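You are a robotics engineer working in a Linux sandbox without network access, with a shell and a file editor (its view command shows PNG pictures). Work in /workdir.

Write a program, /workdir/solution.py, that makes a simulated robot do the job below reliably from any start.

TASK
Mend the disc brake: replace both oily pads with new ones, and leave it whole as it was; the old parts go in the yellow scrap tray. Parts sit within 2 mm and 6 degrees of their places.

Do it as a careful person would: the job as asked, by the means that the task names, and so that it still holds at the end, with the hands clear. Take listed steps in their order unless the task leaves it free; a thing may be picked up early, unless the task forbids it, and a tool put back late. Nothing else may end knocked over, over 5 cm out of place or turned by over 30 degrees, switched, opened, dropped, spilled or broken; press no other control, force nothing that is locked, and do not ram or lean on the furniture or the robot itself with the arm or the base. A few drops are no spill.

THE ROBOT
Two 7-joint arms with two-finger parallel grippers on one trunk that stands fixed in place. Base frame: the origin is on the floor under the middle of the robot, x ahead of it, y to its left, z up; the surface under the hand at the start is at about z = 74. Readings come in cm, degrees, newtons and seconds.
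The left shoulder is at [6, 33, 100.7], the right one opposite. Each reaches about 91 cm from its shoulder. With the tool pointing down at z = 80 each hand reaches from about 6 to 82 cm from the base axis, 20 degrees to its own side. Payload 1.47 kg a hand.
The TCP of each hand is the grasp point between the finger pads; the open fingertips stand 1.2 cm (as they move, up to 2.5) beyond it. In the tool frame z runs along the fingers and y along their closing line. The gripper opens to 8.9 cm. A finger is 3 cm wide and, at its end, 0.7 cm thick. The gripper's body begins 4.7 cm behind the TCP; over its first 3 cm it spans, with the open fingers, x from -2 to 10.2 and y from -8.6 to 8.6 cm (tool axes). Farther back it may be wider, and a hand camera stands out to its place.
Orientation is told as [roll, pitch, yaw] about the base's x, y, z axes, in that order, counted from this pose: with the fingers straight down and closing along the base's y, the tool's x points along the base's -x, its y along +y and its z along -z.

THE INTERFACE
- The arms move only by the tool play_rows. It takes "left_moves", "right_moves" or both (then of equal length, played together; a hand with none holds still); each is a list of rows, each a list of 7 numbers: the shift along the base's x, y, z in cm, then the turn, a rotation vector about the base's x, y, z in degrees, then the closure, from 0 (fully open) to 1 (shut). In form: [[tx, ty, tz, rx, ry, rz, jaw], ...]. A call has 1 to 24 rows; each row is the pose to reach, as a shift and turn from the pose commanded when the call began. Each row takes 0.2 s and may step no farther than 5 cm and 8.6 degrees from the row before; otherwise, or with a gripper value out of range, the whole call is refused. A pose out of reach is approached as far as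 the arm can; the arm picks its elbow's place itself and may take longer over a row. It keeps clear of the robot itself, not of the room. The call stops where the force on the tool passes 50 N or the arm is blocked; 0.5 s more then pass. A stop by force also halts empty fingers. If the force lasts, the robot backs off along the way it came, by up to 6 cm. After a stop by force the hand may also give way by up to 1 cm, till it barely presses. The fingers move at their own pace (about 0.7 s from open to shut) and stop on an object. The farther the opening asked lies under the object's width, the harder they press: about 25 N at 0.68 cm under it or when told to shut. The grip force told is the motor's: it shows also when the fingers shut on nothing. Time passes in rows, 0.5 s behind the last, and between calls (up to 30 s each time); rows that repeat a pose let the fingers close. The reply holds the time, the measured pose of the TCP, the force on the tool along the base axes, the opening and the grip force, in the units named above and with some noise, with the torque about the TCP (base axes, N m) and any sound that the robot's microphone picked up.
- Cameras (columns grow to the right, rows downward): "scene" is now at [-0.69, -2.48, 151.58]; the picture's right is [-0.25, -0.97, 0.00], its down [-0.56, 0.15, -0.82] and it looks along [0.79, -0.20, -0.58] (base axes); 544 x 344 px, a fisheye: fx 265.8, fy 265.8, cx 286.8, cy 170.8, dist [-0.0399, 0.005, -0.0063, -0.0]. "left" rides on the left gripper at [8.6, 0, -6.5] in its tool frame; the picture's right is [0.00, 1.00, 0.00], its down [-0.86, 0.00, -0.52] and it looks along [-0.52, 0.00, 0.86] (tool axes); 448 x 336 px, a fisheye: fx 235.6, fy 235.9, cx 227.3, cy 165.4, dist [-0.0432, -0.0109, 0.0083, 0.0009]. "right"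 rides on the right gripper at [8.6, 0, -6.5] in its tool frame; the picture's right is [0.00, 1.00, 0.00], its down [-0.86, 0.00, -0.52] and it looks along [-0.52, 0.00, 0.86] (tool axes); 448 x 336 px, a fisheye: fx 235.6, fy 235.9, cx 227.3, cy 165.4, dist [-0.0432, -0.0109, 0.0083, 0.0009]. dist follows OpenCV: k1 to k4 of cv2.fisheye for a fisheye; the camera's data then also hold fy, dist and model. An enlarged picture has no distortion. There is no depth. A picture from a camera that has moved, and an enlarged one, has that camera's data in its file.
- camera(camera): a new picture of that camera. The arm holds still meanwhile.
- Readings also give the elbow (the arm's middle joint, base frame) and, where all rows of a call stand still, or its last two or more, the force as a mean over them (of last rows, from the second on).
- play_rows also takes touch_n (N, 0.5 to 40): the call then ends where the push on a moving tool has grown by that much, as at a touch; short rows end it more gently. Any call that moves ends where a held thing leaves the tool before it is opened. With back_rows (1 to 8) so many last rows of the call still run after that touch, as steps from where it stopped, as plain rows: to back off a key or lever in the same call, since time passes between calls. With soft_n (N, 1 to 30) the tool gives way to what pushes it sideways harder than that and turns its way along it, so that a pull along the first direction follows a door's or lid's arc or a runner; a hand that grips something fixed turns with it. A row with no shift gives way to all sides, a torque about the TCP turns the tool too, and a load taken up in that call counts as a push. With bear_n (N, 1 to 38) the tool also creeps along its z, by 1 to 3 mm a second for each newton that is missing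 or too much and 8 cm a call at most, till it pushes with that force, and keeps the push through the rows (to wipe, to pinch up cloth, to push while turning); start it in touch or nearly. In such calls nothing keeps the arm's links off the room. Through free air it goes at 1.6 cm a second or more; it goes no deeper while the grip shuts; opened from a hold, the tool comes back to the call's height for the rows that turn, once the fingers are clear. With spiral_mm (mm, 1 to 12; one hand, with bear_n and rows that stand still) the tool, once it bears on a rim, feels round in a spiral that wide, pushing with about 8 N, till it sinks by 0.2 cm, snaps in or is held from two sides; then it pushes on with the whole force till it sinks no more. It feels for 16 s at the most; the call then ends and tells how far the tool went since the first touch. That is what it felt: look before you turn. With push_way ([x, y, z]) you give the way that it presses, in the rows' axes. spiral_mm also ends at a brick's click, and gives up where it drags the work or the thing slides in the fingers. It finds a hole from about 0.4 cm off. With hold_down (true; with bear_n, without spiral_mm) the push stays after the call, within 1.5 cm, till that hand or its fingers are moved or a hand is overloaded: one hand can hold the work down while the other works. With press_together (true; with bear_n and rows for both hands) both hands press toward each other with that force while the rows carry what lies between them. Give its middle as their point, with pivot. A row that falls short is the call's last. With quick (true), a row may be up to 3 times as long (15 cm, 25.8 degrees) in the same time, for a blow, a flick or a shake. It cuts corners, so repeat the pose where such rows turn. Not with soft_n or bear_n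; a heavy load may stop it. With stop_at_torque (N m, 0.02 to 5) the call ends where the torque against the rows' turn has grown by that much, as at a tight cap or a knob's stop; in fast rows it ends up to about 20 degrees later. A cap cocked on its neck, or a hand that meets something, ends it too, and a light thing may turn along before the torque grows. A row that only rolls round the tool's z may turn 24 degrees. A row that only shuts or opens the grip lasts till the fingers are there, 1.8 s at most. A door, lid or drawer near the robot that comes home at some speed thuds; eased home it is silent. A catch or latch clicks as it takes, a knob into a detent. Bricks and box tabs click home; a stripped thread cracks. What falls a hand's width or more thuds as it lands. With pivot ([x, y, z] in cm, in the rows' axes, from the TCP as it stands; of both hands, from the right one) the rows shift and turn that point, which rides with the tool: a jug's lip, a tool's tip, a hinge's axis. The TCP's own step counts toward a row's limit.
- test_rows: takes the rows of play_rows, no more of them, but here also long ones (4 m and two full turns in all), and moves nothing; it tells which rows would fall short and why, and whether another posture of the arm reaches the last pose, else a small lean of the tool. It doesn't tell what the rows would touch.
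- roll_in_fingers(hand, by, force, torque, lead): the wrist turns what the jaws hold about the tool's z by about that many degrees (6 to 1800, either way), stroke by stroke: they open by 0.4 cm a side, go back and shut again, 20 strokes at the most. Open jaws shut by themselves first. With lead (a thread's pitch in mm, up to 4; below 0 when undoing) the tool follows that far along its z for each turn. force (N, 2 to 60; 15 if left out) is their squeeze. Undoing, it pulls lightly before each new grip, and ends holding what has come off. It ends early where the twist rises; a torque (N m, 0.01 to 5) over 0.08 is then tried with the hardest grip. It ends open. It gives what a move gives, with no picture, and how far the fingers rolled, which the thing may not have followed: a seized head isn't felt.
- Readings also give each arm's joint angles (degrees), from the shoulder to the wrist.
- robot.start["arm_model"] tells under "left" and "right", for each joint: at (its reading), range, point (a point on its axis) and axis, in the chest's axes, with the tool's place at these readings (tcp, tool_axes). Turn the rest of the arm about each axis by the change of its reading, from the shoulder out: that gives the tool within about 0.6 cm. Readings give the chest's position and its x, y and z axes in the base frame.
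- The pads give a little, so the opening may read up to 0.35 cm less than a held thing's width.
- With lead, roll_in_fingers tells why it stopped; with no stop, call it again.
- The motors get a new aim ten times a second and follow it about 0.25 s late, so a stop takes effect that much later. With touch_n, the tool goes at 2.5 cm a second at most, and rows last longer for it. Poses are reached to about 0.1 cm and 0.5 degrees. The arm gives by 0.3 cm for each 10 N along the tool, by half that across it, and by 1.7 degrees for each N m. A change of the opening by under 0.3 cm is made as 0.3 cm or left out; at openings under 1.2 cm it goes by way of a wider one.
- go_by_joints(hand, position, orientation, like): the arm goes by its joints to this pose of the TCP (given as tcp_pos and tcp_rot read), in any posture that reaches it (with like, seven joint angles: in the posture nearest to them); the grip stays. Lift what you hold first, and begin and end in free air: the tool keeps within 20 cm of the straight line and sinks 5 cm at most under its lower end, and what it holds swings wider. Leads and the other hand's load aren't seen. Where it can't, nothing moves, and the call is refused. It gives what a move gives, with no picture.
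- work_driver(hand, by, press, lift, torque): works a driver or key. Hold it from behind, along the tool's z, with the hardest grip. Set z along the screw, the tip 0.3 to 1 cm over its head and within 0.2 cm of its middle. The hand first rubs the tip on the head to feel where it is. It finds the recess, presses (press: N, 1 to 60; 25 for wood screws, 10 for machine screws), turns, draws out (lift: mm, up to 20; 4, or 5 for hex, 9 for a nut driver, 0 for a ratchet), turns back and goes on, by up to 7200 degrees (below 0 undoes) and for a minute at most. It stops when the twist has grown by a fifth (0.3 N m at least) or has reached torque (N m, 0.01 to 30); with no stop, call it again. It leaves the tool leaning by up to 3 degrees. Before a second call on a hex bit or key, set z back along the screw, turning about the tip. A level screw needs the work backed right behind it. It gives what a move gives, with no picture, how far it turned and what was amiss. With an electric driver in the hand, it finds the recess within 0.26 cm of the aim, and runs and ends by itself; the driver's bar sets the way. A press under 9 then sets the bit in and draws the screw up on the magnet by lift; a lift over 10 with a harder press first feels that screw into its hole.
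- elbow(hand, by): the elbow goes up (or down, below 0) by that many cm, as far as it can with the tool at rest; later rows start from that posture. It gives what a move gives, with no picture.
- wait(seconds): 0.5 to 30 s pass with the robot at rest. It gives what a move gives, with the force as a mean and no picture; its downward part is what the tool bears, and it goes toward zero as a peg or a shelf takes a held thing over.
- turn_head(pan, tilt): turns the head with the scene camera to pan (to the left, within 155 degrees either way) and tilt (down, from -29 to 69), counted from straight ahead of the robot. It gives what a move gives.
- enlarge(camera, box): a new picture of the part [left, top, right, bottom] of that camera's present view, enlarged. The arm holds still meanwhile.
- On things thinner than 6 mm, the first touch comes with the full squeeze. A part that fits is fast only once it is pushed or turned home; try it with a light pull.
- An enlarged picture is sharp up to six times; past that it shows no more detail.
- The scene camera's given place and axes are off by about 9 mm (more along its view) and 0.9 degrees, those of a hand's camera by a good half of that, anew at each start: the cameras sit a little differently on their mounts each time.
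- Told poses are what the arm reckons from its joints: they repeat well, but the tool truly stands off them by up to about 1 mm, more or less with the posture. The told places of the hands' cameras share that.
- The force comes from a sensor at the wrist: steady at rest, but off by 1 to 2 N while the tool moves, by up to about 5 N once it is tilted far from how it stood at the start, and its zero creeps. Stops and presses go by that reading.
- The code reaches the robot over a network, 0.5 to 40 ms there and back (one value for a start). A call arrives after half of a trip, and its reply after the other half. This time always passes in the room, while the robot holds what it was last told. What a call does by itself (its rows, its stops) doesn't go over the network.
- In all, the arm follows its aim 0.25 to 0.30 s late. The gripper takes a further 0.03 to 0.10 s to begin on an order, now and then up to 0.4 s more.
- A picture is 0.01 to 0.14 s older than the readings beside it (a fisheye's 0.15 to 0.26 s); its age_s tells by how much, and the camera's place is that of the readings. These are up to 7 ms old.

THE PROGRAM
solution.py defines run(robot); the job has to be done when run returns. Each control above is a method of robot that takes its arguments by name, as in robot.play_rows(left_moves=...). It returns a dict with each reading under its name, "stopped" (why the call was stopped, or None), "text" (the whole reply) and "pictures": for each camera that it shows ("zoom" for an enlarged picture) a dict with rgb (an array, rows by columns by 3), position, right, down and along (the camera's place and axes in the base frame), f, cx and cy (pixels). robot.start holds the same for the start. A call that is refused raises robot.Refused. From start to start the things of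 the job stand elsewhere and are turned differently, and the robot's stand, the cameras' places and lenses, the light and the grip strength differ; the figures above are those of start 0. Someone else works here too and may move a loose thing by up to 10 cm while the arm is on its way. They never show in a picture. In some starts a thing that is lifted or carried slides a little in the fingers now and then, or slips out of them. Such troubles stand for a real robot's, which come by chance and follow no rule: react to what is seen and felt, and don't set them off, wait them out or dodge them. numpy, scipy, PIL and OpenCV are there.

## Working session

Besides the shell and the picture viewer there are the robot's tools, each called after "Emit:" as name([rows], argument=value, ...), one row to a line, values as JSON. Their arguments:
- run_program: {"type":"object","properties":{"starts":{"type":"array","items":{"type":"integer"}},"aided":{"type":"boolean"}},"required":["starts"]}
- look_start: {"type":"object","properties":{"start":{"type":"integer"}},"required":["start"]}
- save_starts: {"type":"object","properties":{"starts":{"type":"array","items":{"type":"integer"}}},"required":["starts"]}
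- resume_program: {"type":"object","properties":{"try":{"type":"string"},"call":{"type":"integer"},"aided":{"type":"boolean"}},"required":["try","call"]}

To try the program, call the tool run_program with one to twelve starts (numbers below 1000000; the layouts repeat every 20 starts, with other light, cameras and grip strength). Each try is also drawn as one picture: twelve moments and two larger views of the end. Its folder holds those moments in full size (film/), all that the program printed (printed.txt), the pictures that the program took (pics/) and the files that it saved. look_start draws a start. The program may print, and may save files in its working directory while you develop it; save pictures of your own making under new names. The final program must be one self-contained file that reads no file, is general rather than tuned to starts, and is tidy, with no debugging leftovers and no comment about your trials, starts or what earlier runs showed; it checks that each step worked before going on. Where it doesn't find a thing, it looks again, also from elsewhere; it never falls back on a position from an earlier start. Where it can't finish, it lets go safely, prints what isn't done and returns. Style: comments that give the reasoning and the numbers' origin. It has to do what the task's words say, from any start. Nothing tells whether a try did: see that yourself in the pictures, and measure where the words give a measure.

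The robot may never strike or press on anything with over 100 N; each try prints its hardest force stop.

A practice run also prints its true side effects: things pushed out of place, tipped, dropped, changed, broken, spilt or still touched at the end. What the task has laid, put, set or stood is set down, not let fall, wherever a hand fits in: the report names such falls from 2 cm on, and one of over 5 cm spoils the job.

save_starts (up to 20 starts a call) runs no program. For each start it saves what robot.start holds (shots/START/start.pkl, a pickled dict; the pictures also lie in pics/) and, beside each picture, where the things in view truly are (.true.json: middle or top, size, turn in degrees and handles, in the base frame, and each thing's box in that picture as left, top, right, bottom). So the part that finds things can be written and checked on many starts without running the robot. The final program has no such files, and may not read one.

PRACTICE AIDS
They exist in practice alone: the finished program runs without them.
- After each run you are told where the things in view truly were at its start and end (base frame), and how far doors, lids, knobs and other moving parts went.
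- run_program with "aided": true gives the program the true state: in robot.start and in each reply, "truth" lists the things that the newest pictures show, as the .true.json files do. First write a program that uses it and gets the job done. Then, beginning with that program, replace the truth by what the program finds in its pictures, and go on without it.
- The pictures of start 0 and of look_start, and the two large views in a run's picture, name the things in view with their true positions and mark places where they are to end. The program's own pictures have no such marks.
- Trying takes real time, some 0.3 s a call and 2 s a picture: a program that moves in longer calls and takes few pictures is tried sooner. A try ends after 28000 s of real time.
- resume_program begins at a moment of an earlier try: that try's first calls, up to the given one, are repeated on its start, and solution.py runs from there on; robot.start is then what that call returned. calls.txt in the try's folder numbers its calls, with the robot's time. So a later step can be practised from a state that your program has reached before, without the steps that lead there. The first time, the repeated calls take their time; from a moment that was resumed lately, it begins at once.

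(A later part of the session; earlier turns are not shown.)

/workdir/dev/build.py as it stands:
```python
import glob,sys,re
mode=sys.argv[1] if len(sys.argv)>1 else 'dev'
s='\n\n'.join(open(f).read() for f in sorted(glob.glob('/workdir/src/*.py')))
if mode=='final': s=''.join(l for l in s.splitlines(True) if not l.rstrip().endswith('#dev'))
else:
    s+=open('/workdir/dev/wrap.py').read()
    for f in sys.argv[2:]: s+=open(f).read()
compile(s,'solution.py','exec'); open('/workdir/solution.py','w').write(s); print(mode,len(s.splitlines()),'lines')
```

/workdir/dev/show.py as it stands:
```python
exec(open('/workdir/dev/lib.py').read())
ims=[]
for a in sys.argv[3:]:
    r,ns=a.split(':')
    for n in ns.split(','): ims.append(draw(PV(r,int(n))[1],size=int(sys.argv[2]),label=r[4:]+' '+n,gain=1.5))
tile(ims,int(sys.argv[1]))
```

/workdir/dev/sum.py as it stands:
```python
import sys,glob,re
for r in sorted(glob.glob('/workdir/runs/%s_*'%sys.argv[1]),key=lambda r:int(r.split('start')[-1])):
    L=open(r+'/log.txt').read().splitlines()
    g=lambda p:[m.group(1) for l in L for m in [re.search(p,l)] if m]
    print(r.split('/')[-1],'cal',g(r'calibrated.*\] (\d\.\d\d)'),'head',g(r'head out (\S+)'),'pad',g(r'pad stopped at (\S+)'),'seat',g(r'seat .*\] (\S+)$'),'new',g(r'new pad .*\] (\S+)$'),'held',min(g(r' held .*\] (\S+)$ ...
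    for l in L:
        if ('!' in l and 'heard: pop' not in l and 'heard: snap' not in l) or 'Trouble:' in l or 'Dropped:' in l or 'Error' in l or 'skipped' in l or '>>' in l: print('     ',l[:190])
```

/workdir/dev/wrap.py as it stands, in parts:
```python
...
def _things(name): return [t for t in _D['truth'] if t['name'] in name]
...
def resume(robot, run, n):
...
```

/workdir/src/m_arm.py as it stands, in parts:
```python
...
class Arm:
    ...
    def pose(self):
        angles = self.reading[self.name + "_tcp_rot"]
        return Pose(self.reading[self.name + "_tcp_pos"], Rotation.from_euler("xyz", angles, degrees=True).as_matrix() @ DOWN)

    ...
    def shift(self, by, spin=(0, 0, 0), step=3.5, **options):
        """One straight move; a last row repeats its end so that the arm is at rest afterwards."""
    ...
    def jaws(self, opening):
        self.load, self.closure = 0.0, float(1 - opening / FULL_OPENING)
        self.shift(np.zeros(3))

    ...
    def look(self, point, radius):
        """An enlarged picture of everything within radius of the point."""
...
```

Emit:
run_program(starts=[0,3,5,12], aided=true)

```text
start 0: the program ran to its end; ended at 823 s after 630 calls; force stops 0; side effects: none; picture: runs/026_start0/film.png
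truly, at the start (base frame, cm): new silver pad middle [45.5, 19.0, 77.3], turned -90.0 degrees; new silver pad middle [45.5, 13.0, 77.3], turned 90.0 degrees; pad pin middle [45.5, 1.7, 82.3], turned 0.0 degrees; oily pad middle [45.5, 2.5, 81.9], turned -90.0 degrees; oily pad middle [45.5, 1.5, 81.9], turned 90.0 degrees; scrap tray top [44.5, -14.5, 75.3], turned -90.0 degrees; yellow scrap tray middle [44.5, -14.5, 75.9], turned -90.0 degrees; brake caliper middle [45.5, 2.0, 78.8], turned -90.0 degrees; brake board middle [43.5, 2.0, 75.1], turned -90.0 degrees; brake leaflet middle [68.6, 2.9, 87.3], turned -89.0 degrees; green lead middle [58.7, -41.0, 74.3]
truly, at the end (base frame, cm): new silver pad middle [45.8, 2.3, 81.9], turned -91.0 degrees; new silver pad middle [45.8, 1.3, 81.9], turned 89.0 degrees; pad pin middle [43.1, -4.5, 76.1], turned -31.0 degrees; oily pad middle [44.7, -12.4, 75.6], turned -91.0 degrees; oily pad middle [44.7, -17.4, 75.6], turned -90.0 degrees; scrap tray top [44.6, -14.6, 75.3], turned -90.0 degrees; brake caliper middle [45.8, 1.8, 78.8], turned -91.0 degrees; brake board middle [43.6, 2.0, 75.1], turned -90.0 degrees; yellow scrap tray middle [44.6, -14.6, 75.9], turned -90.0 degrees; brake leaflet middle [68.6, 2.9, 87.3], turned -89.0 degrees
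Stopped because the pin is not in its holes. Not done: press the pin home.

start 3: the program ran to its end; ended at 230 s after 184 calls; force stops 0; side effects: brake pin is still touched; oily pad right was dropped, not set down; picture: runs/026_start3/film.png
truly, at the start (base frame, cm): new silver pad middle [50.5, 19.0, 77.3], turned -90.0 degrees; new silver pad middle [50.5, 13.0, 77.3], turned 90.0 degrees; pad pin middle [50.5, 1.7, 82.3], turned 0.0 degrees; oily pad middle [50.5, 2.5, 81.9], turned -90.0 degrees; oily pad middle [50.5, 1.5, 81.9], turned 90.0 degrees; scrap tray top [49.5, -14.5, 75.3], turned -90.0 degrees; yellow scrap tray middle [49.5, -14.5, 75.9], turned -90.0 degrees; brake caliper middle [50.5, 2.0, 78.8], turned -90.0 degrees; brake board middle [48.5, 2.0, 75.1], turned -90.0 degrees; green lead middle [63.7, -41.0, 74.3]; brake leaflet middle [74.8, 4.6, 87.3], turned -83.0 degrees
truly, at the end (base frame, cm): new silver pad middle [50.6, 19.0, 77.3], turned -90.0 degrees; new silver pad middle [50.6, 13.0, 77.3], turned 90.0 degrees; pad pin middle [43.3, -16.4, 90.8], turned -5.0 degrees; oily pad middle [50.6, 2.3, 81.9], turned -91.0 degrees; oily pad middle [46.5, -25.4, 74.3], turned -110.0 degrees; scrap tray top [49.6, -14.5, 75.3], turned -90.0 degrees; yellow scrap tray middle [49.6, -14.5, 75.9], turned -90.0 degrees; brake caliper middle [50.6, 1.8, 78.8], turned -91.0 degrees; brake board middle [48.6, 2.0, 75.1], turned -90.0 degrees; brake leaflet middle [74.8, 4.6, 87.3], turned -83.0 degrees; green lead middle [63.7, -41.0, 74.3]; green plug middle [75.2, -38.0, 74.6], turned -90.0 degrees; green plug middle [75.2, -44.0, 74.6], turned -90.0 degrees; red lead middle [63.7, -53.4, 74.3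]
Stopped because the left hand can't reach [ 49.7 -16.5  95.3]. Not done: scrap the old pads; fit the first new pad; fit the second new pad; put the pin back; press the pin home.

start 5: the program ran to its end; ended at 979 s after 574 calls; force stops 0; side effects: none; picture: runs/026_start5/film.png
truly, at the start (base frame, cm): new silver pad middle [45.5, 19.0, 77.3], turned -90.0 degrees; new silver pad middle [45.5, 13.0, 77.3], turned 90.0 degrees; pad pin middle [45.5, 1.7, 82.3], turned 0.0 degrees; oily pad middle [45.5, 2.5, 81.9], turned -90.0 degrees; oily pad middle [45.5, 1.5, 81.9], turned 90.0 degrees; scrap tray top [44.5, -14.5, 75.3], turned -90.0 degrees; brake caliper middle [45.5, 2.0, 78.8], turned -90.0 degrees; yellow scrap tray middle [44.5, -14.5, 75.9], turned -90.0 degrees; brake board middle [43.5, 2.0, 75.1], turned -90.0 degrees; brake leaflet middle [68.6, 4.9, 87.3], turned -87.0 degrees; green lead middle [58.7, -41.0, 74.3]
truly, at the end (base frame, cm): new silver pad middle [45.4, 19.0, 77.3], turned -90.0 degrees; new silver pad middle [45.5, 2.0, 81.9], turned -91.0 degrees; pad pin middle [36.5, -9.3, 75.4], turned -2.0 degrees; oily pad middle [45.0, -11.9, 75.6], turned -83.0 degrees; oily pad middle [45.5, -16.9, 75.6], turned -83.0 degrees; scrap tray top [45.1, -14.2, 75.3], turned -84.0 degrees; brake caliper middle [45.5, 1.6, 78.8], turned -92.0 degrees; brake board middle [43.6, 2.0, 75.1], turned -90.0 degrees; yellow scrap tray middle [45.1, -14.2, 75.9], turned -84.0 degrees; brake leaflet middle [68.6, 4.9, 87.3], turned -87.0 degrees; green lead middle [58.7, -41.0, 74.3]
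Stopped because no grasp is open to the new pad that lies at [ 44.8 -11.5  75.3]. Not done: fit the second new pad; put the pin back; press the pin home.

start 12: the program ran to its end; ended at 756 s after 548 calls; force stops 1, the hardest at 50 N; side effects: none; picture: runs/026_start12/film.png
truly, at the start (base frame, cm): new silver pad middle [55.5, 14.0, 77.3], turned -90.0 degrees; new silver pad middle [55.5, 8.0, 77.3], turned 90.0 degrees; pad pin middle [55.5, -3.3, 82.3], turned 0.0 degrees; oily pad middle [55.5, -2.5, 81.9], turned -90.0 degrees; oily pad middle [55.5, -3.5, 81.9], turned 90.0 degrees; scrap tray top [54.5, -19.5, 75.3], turned -90.0 degrees; yellow scrap tray middle [54.5, -19.5, 75.9], turned -90.0 degrees; brake caliper middle [55.5, -3.0, 78.8], turned -90.0 degrees; brake board middle [53.5, -3.0, 75.1], turned -90.0 degrees
truly, at the end (base frame, cm): new silver pad middle [55.6, 14.0, 77.3], turned -90.0 degrees; new silver pad middle [50.3, 8.6, 75.2], turned 22.0 degrees; pad pin middle [47.1, -34.3, 76.3], turned -23.0 degrees; oily pad middle [54.7, -17.2, 75.6], turned -90.0 degrees; oily pad middle [54.7, -22.2, 75.6], turned -91.0 degrees; scrap tray top [54.6, -19.5, 75.3], turned -90.0 degrees; yellow scrap tray middle [54.6, -19.5, 75.9], turned -90.0 degrees; brake caliper middle [55.4, -2.7, 78.8], turned -90.0 degrees; brake board middle [53.6, -3.0, 75.1], turned -90.0 degrees; green lead middle [68.7, -46.0, 74.3]; brake leaflet middle [79.2, 1.3, 87.3], turned -93.0 degrees; green plug middle [80.2, -43.0, 74.6], turned -90.0 degrees; red lead middle [68.7, -58.4, 74.3]; green plug middle [80.2, -49.0, 74.6], turned -90.0 degrees
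Stopped because the left hand ran into something (stopped in row 1 (left hand): the force on the tool passed its limit at 50 N (the readings are from after the stop); the commanded pose is now the measured one). Not done: fit the first new pad; fit the second new pad; put the pin back; press the pin home.
```

```bash
cd /workdir; python3 dev/sum.py 026 | cut -c1-170
```

```text
026_start0 cal ['0.91', '0.92'] head ['-0.00', '1.04', '2.68'] pad ['-0.02', '0.43'] seat ['0.70', '0.83', '0.48', '0.85', '0.46', '0.25', '0.49', '0.17', '0.44', '0.20',
       80  89.8 >> INJECT pin
       82  92.2 >> dropped right [ -4.99 -11.14   7.37]
      194 203.0 >> INJECT new
      195 204.7    ! play_rows  ['heard: thud']
      196 206.4 >> dropped left [-0.1  -0.35 14.21]
      221 227.5 >> loose new [-0.4   5.32  0.34] foot [-0.02  0.98 -0.2 ] fins -1.0 0.71
      221 227.5 >> plan head bite 0.65 swing -93 head [0.37 0.   1.97] z [ 0.01 -0.26 -0.97] x [ 0.02 -0.97  0.26]
      226 254.6    ! play_rows stopped in row 15 (left hand): the force on the tool changed by as much as was asked; the commanded pose now lies on the row's line, as far
      226 254.6 >> lowered to 4.07 [-0.7  1.1  1.2]
      244 270.6 >> loose new [0.63 0.25 3.83] foot [-1.    0.02 -0.07] fins -0.2 0.41
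      250 288.7 >> loose new [0.58 0.06 7.12] foot [-0.1   0.11  0.99] fins 0.1 0.40
      256 305.9 >> loose new [-0.42  5.42  0.24] foot [-0.03  0.98 -0.21] fins -1.0 0.73
      256 305.9 >> plan body bite 0.44 swing -108 head [ 2.64 -0.    2.97] z [ 0.01 -0.5  -0.87] x [ 0.02 -0.87  0.5 ]
      266 335.3 >> lowered to 0.05 [0.9 0.3 3.7]
      268 338.2 >> INJECT new
      270 340.5 >> dropped left [-0.55  7.46  6.92]
      295 362.3 >> loose new [-0.49  5.38  0.31] foot [-0.04  0.98 -0.21] fins -1.0 0.72
      295 362.3 >> plan head bite 0.50 swing -93 head [ 0.36 -0.01  2.02] z [-0.01 -0.26 -0.97] x [ 0.04 -0.97  0.26]
      300 384.7    ! play_rows stopped in row 15 (left hand): the force on the tool changed by as much as was asked; the commanded pose now lies on the row's line, as far
      300 384.7 >> lowered to 3.97 [ 0.  -0.5 -0.5]
      318 400.5 >> loose new [-0.55  5.37  0.43] foot [-0.04  0.98 -0.21] fins -1.0 0.72
      318 400.5 >> plan body bite 0.91 swing -93 head [2.99 0.   2.03] z [ 0.01 -0.26 -0.97] x [ 0.02 -0.97  0.26]
      327 428.4 >> lowered to 0.30 [-0.6  0.6  6.5]
      334 437.9 >> INJECT new
      335 439.2    ! play_rows  ['heard: thud']
      336 440.6 >> dropped left [-5.87 14.16  7.36]
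      361 463.5 >> loose new [-6.22 14.53 -0.82] foot [ 0.97 -0.23 -0.1 ] fins -1.0 0.75
      361 463.5 >> plan head bite 1.00 swing -84 head [-0.  -0.   1.8] z [ 0.  0. -1.] x [-0.97  0.25  0.  ]
      370 493.2 >> lowered to 0.13 [-0.3  0.4  2. ]
      382 509.9 >> pivoted [ 0.  -1.8 -0.3] 4.2 [ 0.01 -0.71  4.69]
      430 555.2 >> INJECT new
      431 557.1    ! play_rows  ['heard: thud']
      432 559.2 >> dropped left [-0.08  7.75 15.47]
      457 579.9 >> loose new [-0.08  9.5   0.32] foot [-0.    0.88  0.48] fins 0.9 0.74
      457 579.9 >> plan body bite 0.97 swing 103 head [-3.01  0.    2.21] z [ 0.    0.26 -0.97] x [0.01 0.97 0.26]
      469 614.3 >> lowered to -0.62 [ 0.3 -0.5 -0.2]
      471 618.0 >> INJECT new
      473 622.5 >> dropped left [-0.12 10.22 15.42]
      498 646.6 >> loose new [ 4.5  16.01 -1.02] foot [-0.84  0.54 -0.1 ] fins -1.0 0.73
      498 646.6 >> plan head bite 0.36 swing 54 head [-1.34 -0.01  2.07] z [-0.41  0.28 -0.87] x [-0.73  0.47  0.5 ]
      508 681.1 >> lowered to 0.05 [-2.6  0.5  7.2]
      520 701.2 >> pivoted [-0.2  0.2 -0.3] 4.2 [-0.04  0.86  4.73]
      574 751.0 >> loose pin [-3.19 -7.97 -0.94] tip [0.47 0.83 0.29] 0.27
      580 758.9 >> loose pin [3.   1.65 4.46] tip [-0.98  0.1   0.19] 0.30
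      586 766.5 >> loose pin [ 6.41  6.79 -0.49] tip [-0.03 -1.    0.02] 0.10
      602 784.3 >> loose pin [-3.24 -7.99 -0.77] tip [0.48 0.83 0.29] 0.42
      606 799.0    ! play_rows stopped in row 18 (right hand): the force on the tool changed by as much as was asked; the commanded pose now lies on the row's line, as fa
      606 799.0 >> lowered to 1.96 [ 0.1 -0.6 -0.2]
      624 815.4 >> loose pin [2.67 2.04 4.23] tip [-0.97 -0.05  0.23] 0.30
      <run_path>.Trouble: the pin is not in its holes
026_start3 cal ['0.89', '0.91'] head ['-0.02', '0.92'] pad [] seat ['0.76', '0.90'] new [] held  pin [] tip [] 184 230.1 end; cpu 26
      120 134.7 >> INJECT old
      121 136.1    ! play_rows  ['heard: thud']
      122 137.6 >> dropped left [ -0.96 -11.46  15.52]
      146 158.5 >> loose oily [ -0.62 -12.17   0.61] foot [-0.01  0.92  0.38] fins -0.9 0.75
      146 158.5 >> plan body bite 0.52 swing 113 head [-2.86  0.    3.2 ] z [-0.  0. -1.] x [0. 1. 0.]
      155 196.6 >> lowered to 0.16 [-0.6  0.9  3.1]
      165 210.6    ! play_rows  ['left hand out of reach, approached as far as the arm can: row 2 (row 2: the arm is stretched; short by 0.4 cm and 1.0 degrees)']
      166 211.4    ! play_rows  ['left hand out of reach, approached as far as the arm can: row 1 (row 1: the arm is stretched; short by 0.4 cm and 1.0 degrees)']
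      167 212.5    ! play_rows  ['left hand out of reach, approached as far as the arm can: row 1 (row 1: the arm is stretched; short by 0.4 cm and 1.0 degrees)']
      167 212.5 >> INJECT old
      169 215.3 >> dropped left [ -0.66 -18.22   5.07]
      170 216.6    ! play_rows  ['left hand out of reach, approached as far as the arm can: row 4 (row 4: the arm is stretched; short by 1.3 cm and 0.0 degrees)']
      171 217.4    ! play_rows  ['left hand out of reach, approached as far as the arm can: row 1 (row 1: the arm is stretched; short by 1.1 cm and 0.0 degrees)']
      172 218.4    ! play_rows  ['left hand out of reach, approached as far as the arm can: row 1 (row 1: the arm is stretched; short by 1.1 cm and 0.0 degrees)']
      <run_path>.Trouble: the left hand can't reach [ 49.7 -16.5  95.3]
      174 220.3    ! play_rows  ['left hand out of reach, approached as far as the arm can: row 1 (row 1: the arm is stretched; short by 0.9 cm and 0.0 degrees)']
      175 221.1    ! play_rows  ['left hand out of reach, approached as far as the arm can: row 1 (row 1: the arm is stretched; short by 2.0 cm and 0.0 degrees)']
      176 222.2    ! play_rows  ['left hand out of reach, approached as far as the arm can: row 1 (row 1: the arm is stretched; short by 1.7 cm and 0.0 degrees)']
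      179 226.3    ! play_rows  ['right hand out of reach, approached as far as the arm can: row 5 (row 5: the arm would meet the other arm; short by 2.9 cm and 1.0 degre
      180 227.1    ! play_rows  ['right hand out of reach, approached as far as the arm can: row 1 (row 1: the arm would meet the other arm; short by 2.6 cm and 2.0 degre
      181 227.8    ! play_rows  ['right hand out of reach, approached as far as the arm can: row 1 (row 1: the arm would meet the other arm; short by 2.6 cm and 2.0 degre
      182 228.6    ! play_rows  ['right hand out of reach, approached as far as the arm can: row 1 (row 1: the arm would meet the other arm; short by 2.1 cm and 0.0 degre
      183 229.4    ! play_rows  ['right hand out of reach, approached as far as the arm can: row 1 (row 1: the arm would meet the other arm; short by 2.0 cm and 0.0 degre
      184 230.1    ! play_rows  ['right hand out of reach, approached as far as the arm can: row 1 (row 1: the arm would meet the other arm; short by 2.1 cm and 0.0 degre
026_start5 cal ['0.92', '0.91'] head ['-0.04', '0.72', '1.22'] pad ['-0.02'] seat ['0.83', '0.86', '0.53', '0.86', '0.47', '0.18', '0.57', '0.24', '0.46', '0.66', '0.42',
      198 219.0 >> INJECT new
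      199 220.0    ! play_rows  ['heard: thud']
      200 221.4 >> dropped left [-0.19  4.67 15.45]
      225 243.2 >> loose new [-9.76 13.44 -0.66] foot [-0.05  0.99  0.09] fins 1.0 0.80
      225 243.2 >> plan head bite 0.76 swing -95 head [0.   0.   1.96] z [ 0.  0. -1.] x [ 0.02 -1.    0.  ]
      233 275.4 >> lowered to 0.22 [-0.1  0.2  3. ]
      245 292.6 >> pivoted [ 0.2 -0.7  1. ] 4.19 [ 0.09 -0.74  4.76]
      254 303.1 >> pivoted [ 0.1 -1.6  0.3] 4.19 [-0.07 -0.82  4.67]
      301 347.8 >> INJECT new
      303 350.9 >> dropped left [-0.66 18.32 16.99]
      328 374.4 >> loose new [-0.01  0.67  6.42] foot [-0.04 -0.13  0.99] fins -0.1 0.47
      334 391.6 >> loose new [0.07 0.24 5.65] foot [-0.12  0.07  0.99] fins -0.1 0.43
      340 409.2 >> loose new [-0.47 11.76  0.03] foot [-0.02 -0.16  0.99] fins -0.2 0.34
      346 426.2 >> loose new [-0.28 13.02 -0.58] foot [ 0.03 -1.    0.03] fins -1.0 0.33
      352 444.2 >> loose new [ 1.25 -5.83 -1.51] foot [-0.99 -0.03  0.16] fins -0.2 0.47
      358 460.7 >> loose new [-1.66 -6.17 -2.32] foot [-0.99 -0.03 -0.12] fins 0.1 0.33
      375 487.9 >> loose new [ -0.6  -13.84  -0.36] foot [ 0.05 -0.99 -0.12] fins -1.0 0.78
      375 487.9 >> plan head bite 0.78 swing -83 head [1.  0.  1.8] z [-0. -0. -1.] x [-0.02  1.    0.  ]
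      381 517.7 >> lowered to 0.83 [-1.1  1.2  3.8]
      401 541.1 >> loose new [0.49 0.79 6.12] foot [-0.02  0.17 -0.99] fins 0.2 0.53
      407 557.7 >> loose new [-0.07 -0.09  5.91] foot [0.02 0.15 0.99] fins 0.1 0.45
      413 574.6 >> loose new [  0.31 -10.73   0.87] foot [-0.02 -0.13  0.99] fins -0.1 0.54
      419 592.1 >> loose new [  0.35 -10.15   0.26] foot [-0.07  0.17  0.98] fins -0.2 0.49
      425 610.2 >> loose new [-0.39 13.12 -0.42] foot [ 0.03 -1.    0.01] fins -1.0 0.34
      431 627.5 >> loose new [-0.4  13.07 -0.51] foot [ 0.02 -1.    0.02] fins -1.0 0.32
      448 655.8 >> loose new [  4.5  -17.85  -1.06] foot [-0.17  0.98  0.13] fins 0.0 0.46
      454 673.3 >> loose new [  4.34 -18.48   0.43] foot [-0.15  0.12  0.98] fins -0.1 0.37
      460 690.5 >> loose new [ -3.38 -18.26  -1.16] foot [ 0.12 -0.99  0.11] fins -0.1 0.43
      466 707.1 >> loose new [ -3.64 -18.    -0.84] foot [ 0.04 -0.99  0.15] fins -0.0 0.38
      490 743.1 >> loose new [-0.69  0.79  5.97] foot [ 0.09  0.16 -0.98] fins 0.2 0.49
      496 760.1 >> loose new [-0.03  0.14  6.03] foot [ 0.02 -0.1  -1.  ] fins -0.1 0.45
      502 777.7 >> loose new [  0.12 -10.64  -1.54] foot [0.98 0.13 0.12] fins 0.1 0.52
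      508 796.2 >> loose new [  0.9  -10.57  -2.14] foot [-0.99 -0.13 -0.03] fins -0.2 0.53
      514 819.2 >> loose new [-0.02 11.79 -0.1 ] foot [-0.06 -0.14  0.99] fins -0.1 0.39
      520 840.5 >> loose new [-0.25 13.02 -0.59] foot [ 0.03 -1.    0.01] fins -1.0 0.35
      537 872.5 >> loose new [  4.51 -17.93  -0.82] foot [-0.13  0.98  0.14] fins -0.0 0.52
      543 891.0 >> loose new [  4.01 -18.05  -1.34] foot [-0.07  0.98  0.18] fins -0.3 0.42
      549 909.9 >> loose new [ -3.54 -18.4   -1.23] foot [ 0.13 -0.98  0.16] fins 0.0 0.41
      555 926.6 >> loose new [ -3.84 -17.89  -0.99] foot [ 0.07 -0.98  0.16] fins 0.0 0.40
      561 945.5 >> loose new [ -0.11 -13.46  -0.47] foot [ 0.16 -0.98 -0.13] fins -1.0 0.78
      <run_path>.Trouble: no grasp is open to the new pad that lies at [ 44.8 -11.5  75.3]
026_start12 cal ['0.92', '0.92'] head ['-0.04', '0.98'] pad [] seat ['0.81', '0.90', '0.59', '0.83', '0.59', '0.43', '0.64', '0.41', '0.61', '0.45', '0.61', '0.49', '0.50
      188 204.6 >> INJECT new
      189 205.6    ! play_rows  ['heard: thud']
      190 206.9 >> dropped left [ 0.05  4.77 15.53]
      215 227.9 >> loose new [-0.06  6.68 -0.14] foot [-0.02  0.91 -0.42] fins -0.9 0.59
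      215 227.9 >> plan head bite 0.97 swing -80 head [-0.12  0.01  1.95] z [ 0.02 -0.26 -0.97] x [ 0.02 -0.97  0.26]
      225 259.6 >> lowered to 0.09 [0.7 0.2 3.5]
      230 266.5 >> INJECT new
      231 267.8    ! play_rows  ['heard: thud']
      232 269.4 >> dropped left [-0.4   9.73  7.39]
      257 292.1 >> loose new [-6.45  9.08 -0.75] foot [ 0.99 -0.1   0.09] fins 1.0 0.89
      257 292.1 >> plan head bite 0.39 swing -95 head [-0.   -0.01  2.08] z [ 0.    0.01 -1.  ] x [-0.99  0.11  0.  ]
      267 322.8 >> lowered to -0.02 [-0.6  0.8  3. ]
      274 332.6 >> INJECT new
      275 333.9    ! play_rows  ['heard: thud']
      276 335.2 >> dropped left [-0.21  9.01 10.08]
      301 357.5 >> loose new [-0.89  4.89  0.5 ] foot [-0.61  0.79  0.08] fins 1.0 0.84
      301 357.5 >> plan body bite 1.00 swing 94 head [-3.09 -0.01  2.13] z [ 0.01  0.01 -1.  ] x [-0.61  0.8   0.  ]
      311 390.7 >> lowered to -0.07 [-0.6  0.5  2.8]
      319 402.1 >> INJECT new
      320 403.2    ! play_rows  ['heard: thud']
      321 404.6 >> dropped left [-7.   14.16 10.66]
      346 427.9 >> loose new [-7.28  6.25 -0.69] foot [-0.52 -0.85  0.07] fins 1.0 0.87
      346 427.9 >> plan ends bite 0.28 swing 61 head [0.   1.84 1.95] z [-0.04 -0.06 -1.  ] x [-0.85  0.52  0.  ]
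      356 461.7 >> lowered to -0.02 [-0.9  0.8  4.1]
      358 464.9 >> INJECT new
      360 467.2 >> dropped left [-7.2   6.4   6.56]
      385 493.2 >> loose new [-7.78  6.41 -0.7 ] foot [-0.52 -0.85  0.06] fins 1.0 0.88
      385 493.2 >> plan ends bite 0.34 swing -58 head [-0.    1.84  1.93] z [-0.03 -0.05 -1.  ] x [-0.85  0.53  0.  ]
      395 528.0 >> lowered to -0.02 [ 0.1 -0.1  3.4]
      437 573.3 >> loose new [-7.58 13.96 -0.72] foot [ 0.   -1.    0.08] fins 1.0 0.85
      437 573.3 >> plan body bite 1.00 swing -95 head [ 3.09 -0.    2.02] z [ 0.01 -0.   -1.  ] x [0.01 1.   0.  ]
      447 607.1 >> lowered to 0.02 [-0.5  1.2  4.4]
      490 655.1 >> loose new [-7.53 14.1  -0.67] foot [ 0.99 -0.03  0.1 ] fins 1.0 0.87
      490 655.1 >> plan head bite 0.60 swing -96 head [-0. -0.  2.] z [ 0.    0.01 -1.  ] x [-1.    0.04  0.  ]
      500 685.6 >> lowered to 0.01 [-1.4  0.   4.1]
      502 688.7 >> INJECT new
      503 690.5    ! play_rows  ['heard: thud']
      504 691.8 >> dropped left [-9.37 14.14 15.53]
      529 714.3 >> loose new [-9.82 14.41 -0.74] foot [0.9  0.42 0.08] fins 1.0 0.85
      529 714.3 >> plan head bite 0.45 swing -95 head [-0.    0.    2.05] z [ 0.   -0.01 -1.  ] x [-0.91 -0.41  0.  ]
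      539 744.1 >> lowered to -0.01 [-0.8  2.5  5.5]
      540 745.8    ! play_rows stopped in row 1 (left hand): the force on the tool passed its limit at 50 N (the readings are from after the stop); the commanded pose is 
      <run_path>.Trouble: the left hand ran into something (stopped in row 1 (left hand): the force on the tool passed its limit at 50 N (the readings are from after the 
      544 751.8 >> INJECT pin
      545 752.7    ! play_rows  ['heard: thud']
      546 753.9 >> dropped right [ -8.5  -25.97  15.49]
```

```bash
cd /workdir; grep -A1 "lowered\|pivoted" runs/026_start12/log.txt runs/026_start5/log.txt runs/026_start0/log.txt | grep -v "^--" | cut -c6-150 | grep "grip\|held"; sed -n '/^539/,$p' runs/026_start12/log.txt | cut -c1-250 | head -8; grep -B8 "^540" runs/026_start12/log.txt | cut -c1-150; grep "pin score\|pin err\|patches" runs/026_start0/log.txt | tail -18 | cut -c1-220; grep " held \|pivoted" runs/026_start5/log.txt | cut -c1-120; python3 dev/show.py 3 440 026_start0:564,566,568,570,572,574
```

```text
026_start12/log.txt-226 261.0 grip left 4.2 [-3.8  1.8  8.6]
026_start12/log.txt-268 324.4 grip left 4.2 [-1.1 -1.   5.7]
026_start12/log.txt-312 392.1 grip left 3.21 [-1.5 -2.3  5.5]
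026_start12/log.txt-357 463.4 grip left 4.8 [1.5 4.4 7.9]
026_start12/log.txt-396 529.4 grip left 4.84 [0.5 4.2 6.6]
026_start12/log.txt-448 608.2 grip left 3.21 [-4.7  1.   9.6]
026_start12/log.txt-501 687.2 grip left 4.2 [-0.5 -0.1  6.3]
026_start5/log.txt-234 276.7 grip left 4.19 [-0.1  1.7  6.2]
026_start5/log.txt-247 294.2 held [0.45 0.13 2.62] swing -8 [ 8.06  0.49 -0.07] 0.76
026_start5/log.txt-256 304.7 held [0.5  0.17 2.58] swing -0 [ 0.2  -0.17 -0.04] 0.73
026_start5/log.txt-382 519.1 grip left 0.0 [-2.7  1.   7.7]
026_start0/log.txt-267 336.7 grip left 3.2 [-3.5  2.9  9.7]
026_start0/log.txt-328 429.8 grip left 3.08 [-5.6  2.6 12.9]
026_start0/log.txt-371 494.5 grip left 4.2 [-1.3  0.7  5.3]
026_start0/log.txt-384 511.5 held [ 0.32 -0.09  2.33] swing 2 [ 1.9   0.07 -0.23] 0.84
026_start0/log.txt-470 615.7 grip left 3.2 [-4.3 -0.7  0.7]
026_start0/log.txt-509 682.7 grip left 4.2 [-4.2 -4.1  9. ]
026_start0/log.txt-522 702.7 held [-1.27 -0.08  2.23] swing -7 [ 7.14 -0.9  -0.27] 0.74
539 744.1       creep 0.59 [0.04 0.05 0.  ] [-1.   2.1  5.4]
539 744.1 >> lowered to -0.01 [-0.8  2.5  5.5]
540 745.8    ! play_rows stopped in row 1 (left hand): the force on the tool passed its limit at 50 N (the readings are from after the stop); the commanded pose is now the mea []
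540 745.8 Traceback (most recent call last):
  File "solution.py", line 1462, in run
    steps[0][1]()
    ~~~~~~~~~~~^^
  File "solution.py", line 1412, in fit_new_pad
529 714.3 >> plan head bite 0.45 swing -95 head [-0.    0.    2.05] z [ 0.   -0.01 -1.  ] x [-0.91 -0.41  0.  ]
534 739.4       creep 1.39 [-0.01  0.06  0.  ] [0. 0. 0.]
535 740.3       creep 1.18 [-0.    0.07  0.  ] [-0.1 -0.1  0.3]
536 741.3       creep 0.97 [ 0.02 -0.04  0.  ] [-0.1  0.1  0.2]
537 742.2       creep 0.78 [ 0.01 -0.02  0.  ] [0.1 0.  0.2]
538 743.2       creep 0.61 [0.02 0.08 0.  ] [0.4 0.4 1.1]
539 744.1       creep 0.59 [0.04 0.05 0.  ] [-1.   2.1  5.4]
539 744.1 >> lowered to -0.01 [-0.8  2.5  5.5]
540 745.8    ! play_rows stopped in row 1 (left hand): the force on the tool passed its limit at 50 N (the readings are from after the stop); the comm
540 745.8 Traceback (most recent call last):
289 357.3 patches [([-0.5, 4.0, 1.0], 0.56), ([-0.5, -0.5, 6.0], 0.56), ([0.0, 11.5, 1.0], 0.24), ([-0.5, -7.0, -1.0], 0.18), ([18.0, -8.0, 1.0], 0.18), ([0.5, -14.5, 0.0], 0.15), ([-2.0, -11.5, 1.0], 0.14)]
312 395.4 patches [([-0.5, 4.0, 1.0], 0.56), ([-0.5, -0.5, 6.0], 0.54), ([-0.5, 11.5, 1.0], 0.26), ([-0.5, -7.0, -1.0], 0.18), ([0.5, -12.0, 1.0], 0.14), ([-2.0, -11.5, 1.0], 0.14)]
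355 458.5 patches [([-6.5, 14.5, -1.0], 0.63), ([-0.5, -0.5, 6.0], 0.53), ([0.0, 11.5, 1.0], 0.27), ([1.0, -6.5, -1.0], 0.18), ([1.0, -14.5, 0.0], 0.14), ([-2.0, -12.5, 0.0], 0.14)]
451 574.7 patches [([0.0, 9.0, 0.0], 0.64), ([-1.0, -1.0, 6.0], 0.46), ([-2.0, -7.5, -1.0], 0.15), ([2.0, -6.5, -1.0], 0.14), ([1.0, -13.0, 0.0], 0.14), ([-2.0, -11.5, 1.0], 0.13), ([-2.0, -14.0, -1.0], 0.13), ([-0.5, 17
492 641.5 patches [([5.0, 15.5, 0.0], 0.63), ([-1.0, -1.0, 6.0], 0.48), ([-0.5, 11.5, 1.0], 0.28), ([-2.0, -7.5, -1.0], 0.16), ([-2.0, -12.5, 0.0], 0.13), ([1.0, -14.5, 0.0], 0.13), ([18.0, -7.5, 1.0], 0.11)]
568 746.2 patches [([-3.5, -8.0, 0.0], 0.63), ([3.0, -11.5, 0.0], 0.36), ([-0.5, -11.5, 0.0], 0.35), ([17.5, -9.5, 1.0], 0.32), ([-2.5, -19.0, -1.0], 0.32), ([-4.5, -11.5, 0.0], 0.32), ([-5.0, -21.0, 0.0], 0.31), ([1.0, 
574 751.0 pin score 0.40 [0.44, 0.7, 0.27]
574 751.0    pin err [ 0.12 -0.07 -0.57] 111 -31.0
580 758.9 pin score 0.29 [0.34, 0.32, 0.3]
580 758.9    pin err [3.77 8.22 4.66] 111 -31.0
586 766.5 pin score 0.43 [0.38, 0.43, 0.1]
586 766.5    pin err [ 8.89 11.37 -0.6 ] 111 -31.0
596 779.0 patches [([-3.0, -8.0, -1.0], 0.44), ([-2.0, -18.5, -1.0], 0.34), ([-0.5, -22.0, 0.0], 0.33), ([3.0, -11.0, 0.0], 0.31), ([-4.5, -21.5, -1.0], 0.31), ([3.0, -21.5, 1.0], 0.3), ([1.0, -18.5, -1.0], 0.29), ([-2.0
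602 784.3 pin score 0.38 [0.42, 0.58, 0.51]
602 784.3    pin err [ 0.07 -0.09 -0.4 ] 111 -31.0
618 810.6 patches [([3.0, 2.0, 5.0], 0.44)]
624 815.4 pin score 0.36 [0.3, 0.51, 0.48]
624 815.4    pin err [3.44 8.35 4.48] 111 -31.0
133 148.3 held [-1.05  0.14  0.78] swing -0 [-0.42  0.69 -0.39] 0.64
167 183.5 held [-0.07  0.12  0.82] swing -0 [ 0.48 -0.53  0.27] 0.68
197 216.8 held [-0.09  0.12  0.65] swing -1 [-0.55  0.27 -0.58] 0.89
237 280.3 held [-0.01  0.1   2.3 ] swing -95 [-0.73  0.17 -0.36] 0.87
242 286.9 held [-0.23  0.14  2.42] swing -95 [ 0.12 -0.37  0.56] 0.61
245 292.6 >> pivoted [ 0.2 -0.7  1. ] 4.19 [ 0.09 -0.74  4.76]
247 294.2 held [0.45 0.13 2.62] swing -8 [ 8.06  0.49 -0.07] 0.76
251 298.2 held [0.46 0.11 2.58] swing -8 [0.18 0.14 0.18] 0.74
254 303.1 >> pivoted [ 0.1 -1.6  0.3] 4.19 [-0.07 -0.82  4.67]
256 304.7 held [0.5  0.17 2.58] swing -0 [ 0.2  -0.17 -0.04] 0.73
260 307.6 held [0.5  0.14 2.57] swing -0 [ 0.11  0.16 -0.03] 0.74
262 309.2 held [0.51 0.12 2.59] swing -0 [-0.04 -0.17 -0.2 ] 0.74
301 347.8 held [1.01 0.12 0.63] swing -1 [ 1.21  0.26 -0.  ] 0.68
```

View /workdir/pics/m.png

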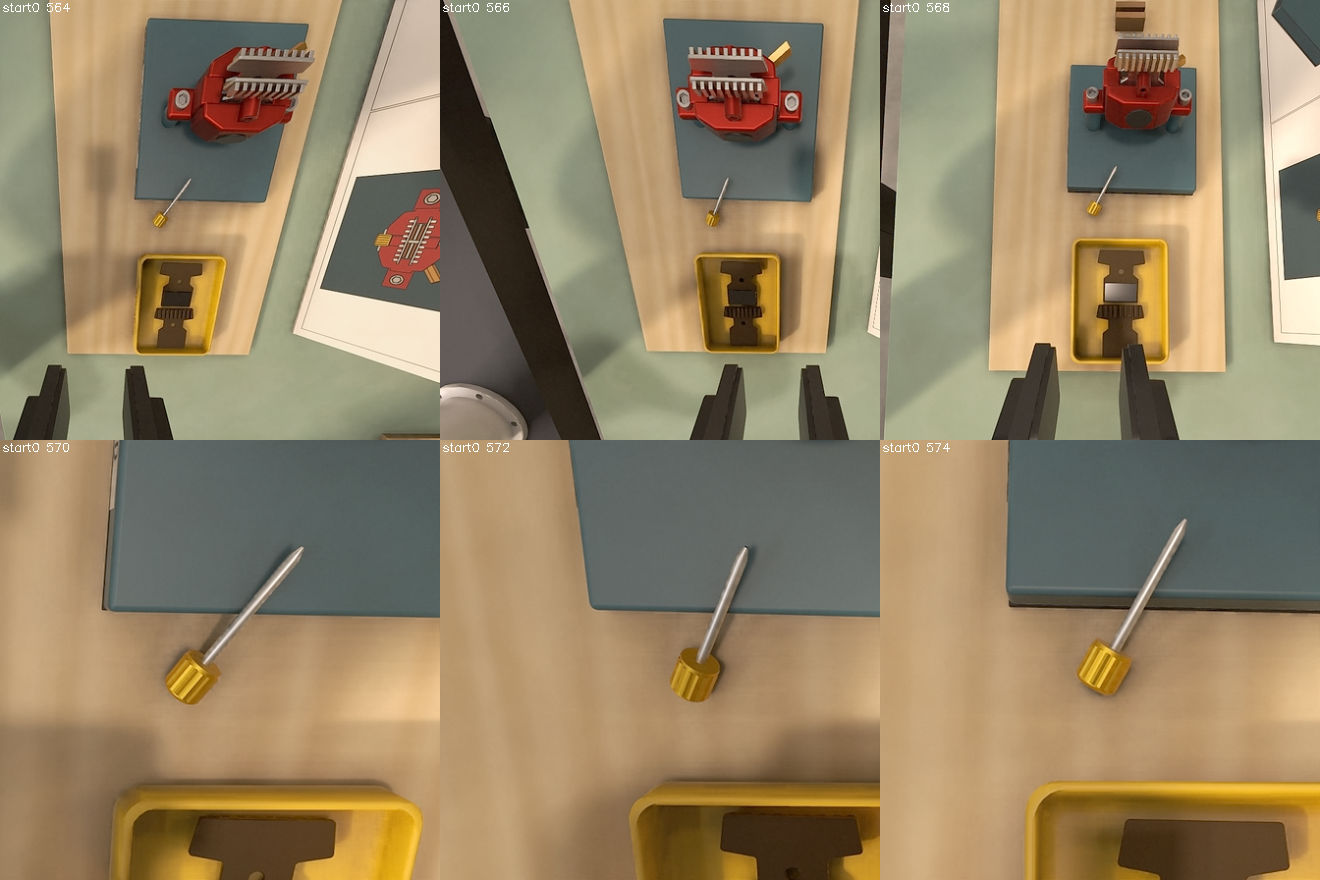

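```bash
cd /workdir; cat > dev/x4.py <<'EOF'

def run(robot):
    job = resume(robot, '026_start12', 539); arm = job.pad_arm
    f0 = arm.force
    arm.shift(LIFT * Z); print('lifted', arm.force, arm.pose.at)
    for w in (4.8, 4.5, 4.2, 3.9, 0):
        try: arm.jaws(w)
        except Trouble as e: print(e)
        print(w, arm.width, arm.force, arm.pose.at)
    arm.look(arm.pose([0,0,2.5]), 5)
    arm.shift(3 * Z, step=.5); print(arm.width)
LIFT = 0
EOF
python3 dev/build.py dev dev/x4.py; grep -n "^539\|^540\|^541" runs/026_start12/calls.txt | cut -c1-300
```

```text
dev 1552 lines
539:539 744.1 s play_rows
540:540 745.8 s play_rows
541:541 747.1 s play_rows
```

Emit:
resume_program(try="026_start12", call=539, aided=true)

```text
start 12: the program ran to its end; ended at 754 s after 8 calls; force stops 1, the hardest at 50 N; side effects: brake pin is still touched; picture: runs/027_start12/film.png
truly, at the start (base frame, cm): new silver pad middle [55.5, 14.0, 77.3], turned -90.0 degrees; new silver pad middle [55.5, 8.0, 77.3], turned 90.0 degrees; pad pin middle [55.5, -3.3, 82.3], turned 0.0 degrees; oily pad middle [55.5, -2.5, 81.9], turned -90.0 degrees; oily pad middle [55.5, -3.5, 81.9], turned 90.0 degrees; scrap tray top [54.5, -19.5, 75.3], turned -90.0 degrees; yellow scrap tray middle [54.5, -19.5, 75.9], turned -90.0 degrees; brake caliper middle [55.5, -3.0, 78.8], turned -90.0 degrees; brake board middle [53.5, -3.0, 75.1], turned -90.0 degrees
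truly, at the end (base frame, cm): new silver pad middle [55.6, 14.0, 77.3], turned -90.0 degrees; new silver pad middle [50.3, 8.6, 75.2], turned 22.0 degrees; pad pin middle [47.1, -32.0, 82.8], turned -1.0 degrees; oily pad middle [54.7, -17.2, 75.6], turned -90.0 degrees; oily pad middle [54.7, -22.2, 75.6], turned -91.0 degrees; scrap tray top [54.6, -19.5, 75.3], turned -90.0 degrees; brake board middle [53.6, -3.0, 75.1], turned -90.0 degrees; brake caliper middle [55.4, -2.7, 78.8], turned -90.0 degrees; yellow scrap tray middle [54.6, -19.5, 75.9], turned -90.0 degrees; green lead middle [68.7, -46.0, 74.3]; red lead middle [68.7, -58.4, 74.3]; green plug middle [80.2, -43.0, 74.6], turned -90.0 degrees; brake leaflet middle [79.2, 1.3, 87.3], turned -93.0 degrees; green plug middle [80.2, -49.0, 74.6], turned -90.0 degrees; red plug middle [80.2, -55.4, 74.6], turned -90.0 degrees; yellow lead middle [68.7, -70.8, 74.3]
lifted [-0.9  2.5  5.4] [44.19 11.13 77.15]
4.8 4.84 [-0.2  2.3  6. ] [44.18 11.11 77.2 ]
4.5 4.56 [0.6 1.  6.2] [44.2  10.99 77.22]
4.2 4.28 [-0.1  0.3  6.8] [44.21 10.97 77.24]
3.9 3.92 [-1.1  1.6  9.1] [44.19 11.03 77.29]
the left hand ran into something (stopped in row 1 (left hand): the force on the tool passed its limit at 50 N (the readings are from after the stop); the commanded pose is now the measured one)
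0 0.0 [0.1 0.3 0.3] [44.04 11.37 77.34]
0.0
```

```bash
cd /workdir; cat > dev/x4.py <<'EOF'

def run(robot):
    job = resume(robot, '026_start12', 539); arm = job.pad_arm
    arm.look(arm.pose([0,0,2.5]), 4)
    for w in (4.4, 3.9, 3.6):
        try: arm.jaws(w)
        except Trouble as e: print(e)
        arm.look(arm.pose([0,0,2.5]), 4)
        print(w, arm.width, arm.reading['left_grasp_force'], arm.force, arm.pose.at, [(t['centre'], t['tilt'], t['yaw']) for t in _things(('new silver pad',))])
EOF
python3 dev/build.py dev dev/x4.py; grep -B3 "^529.*plan" runs/026_start12/log.txt | cut -c1-200
```

```text
dev 1549 lines
529 714.3 loose fits [0.84, 0.83, 0.83, 0.85, 0.85, 0.76, 0.83]
529 714.3 >> loose new [-9.82 14.41 -0.74] foot [0.9  0.42 0.08] fins 1.0 0.85
529 714.3    pad err [-0.03  0.    0.11] rel [-0.06  0.03  0.08] new silver pad 95 24.0
529 714.3 >> plan head bite 0.45 swing -95 head [-0.    0.    2.05] z [ 0.   -0.01 -1.  ] x [-0.91 -0.41  0.  ]
```

Emit:
resume_program(try="026_start12", call=539, aided=true)

```text
start 12: the program ran to its end; ended at 748 s after 7 calls; force stops 0; side effects: brake board is still touched; brake pin is still touched; picture: runs/028_start12/film.png
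truly, at the start (base frame, cm): new silver pad middle [55.5, 14.0, 77.3], turned -90.0 degrees; new silver pad middle [55.5, 8.0, 77.3], turned 90.0 degrees; pad pin middle [55.5, -3.3, 82.3], turned 0.0 degrees; oily pad middle [55.5, -2.5, 81.9], turned -90.0 degrees; oily pad middle [55.5, -3.5, 81.9], turned 90.0 degrees; scrap tray top [54.5, -19.5, 75.3], turned -90.0 degrees; yellow scrap tray middle [54.5, -19.5, 75.9], turned -90.0 degrees; brake caliper middle [55.5, -3.0, 78.8], turned -90.0 degrees; brake board middle [53.5, -3.0, 75.1], turned -90.0 degrees
truly, at the end (base frame, cm): new silver pad middle [55.6, 14.0, 77.3], turned -90.0 degrees; new silver pad middle [50.3, 8.6, 75.2], turned 22.0 degrees; pad pin middle [47.1, -32.0, 82.8], turned -1.0 degrees; oily pad middle [54.7, -17.2, 75.5], turned -90.0 degrees; oily pad middle [54.7, -22.2, 75.6], turned -91.0 degrees; scrap tray top [54.6, -19.5, 75.3], turned -90.0 degrees; brake board middle [53.6, -3.0, 75.1], turned -90.0 degrees; brake caliper middle [55.4, -2.7, 78.8], turned -90.0 degrees; yellow scrap tray middle [54.6, -19.5, 75.9], turned -90.0 degrees; green lead middle [68.7, -46.0, 74.3]; red lead middle [68.7, -58.4, 74.3]; green plug middle [80.2, -43.0, 74.6], turned -90.0 degrees; brake leaflet middle [79.2, 1.3, 87.3], turned -93.0 degrees; green plug middle [80.2, -49.0, 74.6], turned -90.0 degrees; red plug middle [80.2, -55.4, 74.6], turned -90.0 degrees; red plug middle [80.2, -61.4, 74.6], turned -90.0 degrees
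4.4 4.44 0.5 [-0.5  1.3  6.8] [44.21 11.04 77.25] [([55.6, 14.0, 77.3], 0, -90.0), ([50.3, 8.6, 75.2], 95, 22.0)]
3.9 3.79 2.1 [-0.5  2.2  8.6] [44.18 11.02 77.31] [([55.6, 14.0, 77.3], 0, -90.0), ([50.3, 8.6, 75.2], 95, 22.0)]
3.6 3.64 0.4 [0.3 1.2 7.9] [44.2  11.01 77.31] [([55.6, 14.0, 77.3], 0, -90.0), ([50.3, 8.6, 75.2], 95, 22.0)]
```

```bash
cd /workdir; ls runs/028_start12/*.pkl; python3 dev/show.py 4 400 028_start12:540,542,544,546
```

```text
runs/028_start12/before.pkl
runs/028_start12/p540.pkl
runs/028_start12/p542.pkl
runs/028_start12/p544.pkl
runs/028_start12/p546.pkl
runs/028_start12/start.pkl
runs/028_start12/states.pkl
```

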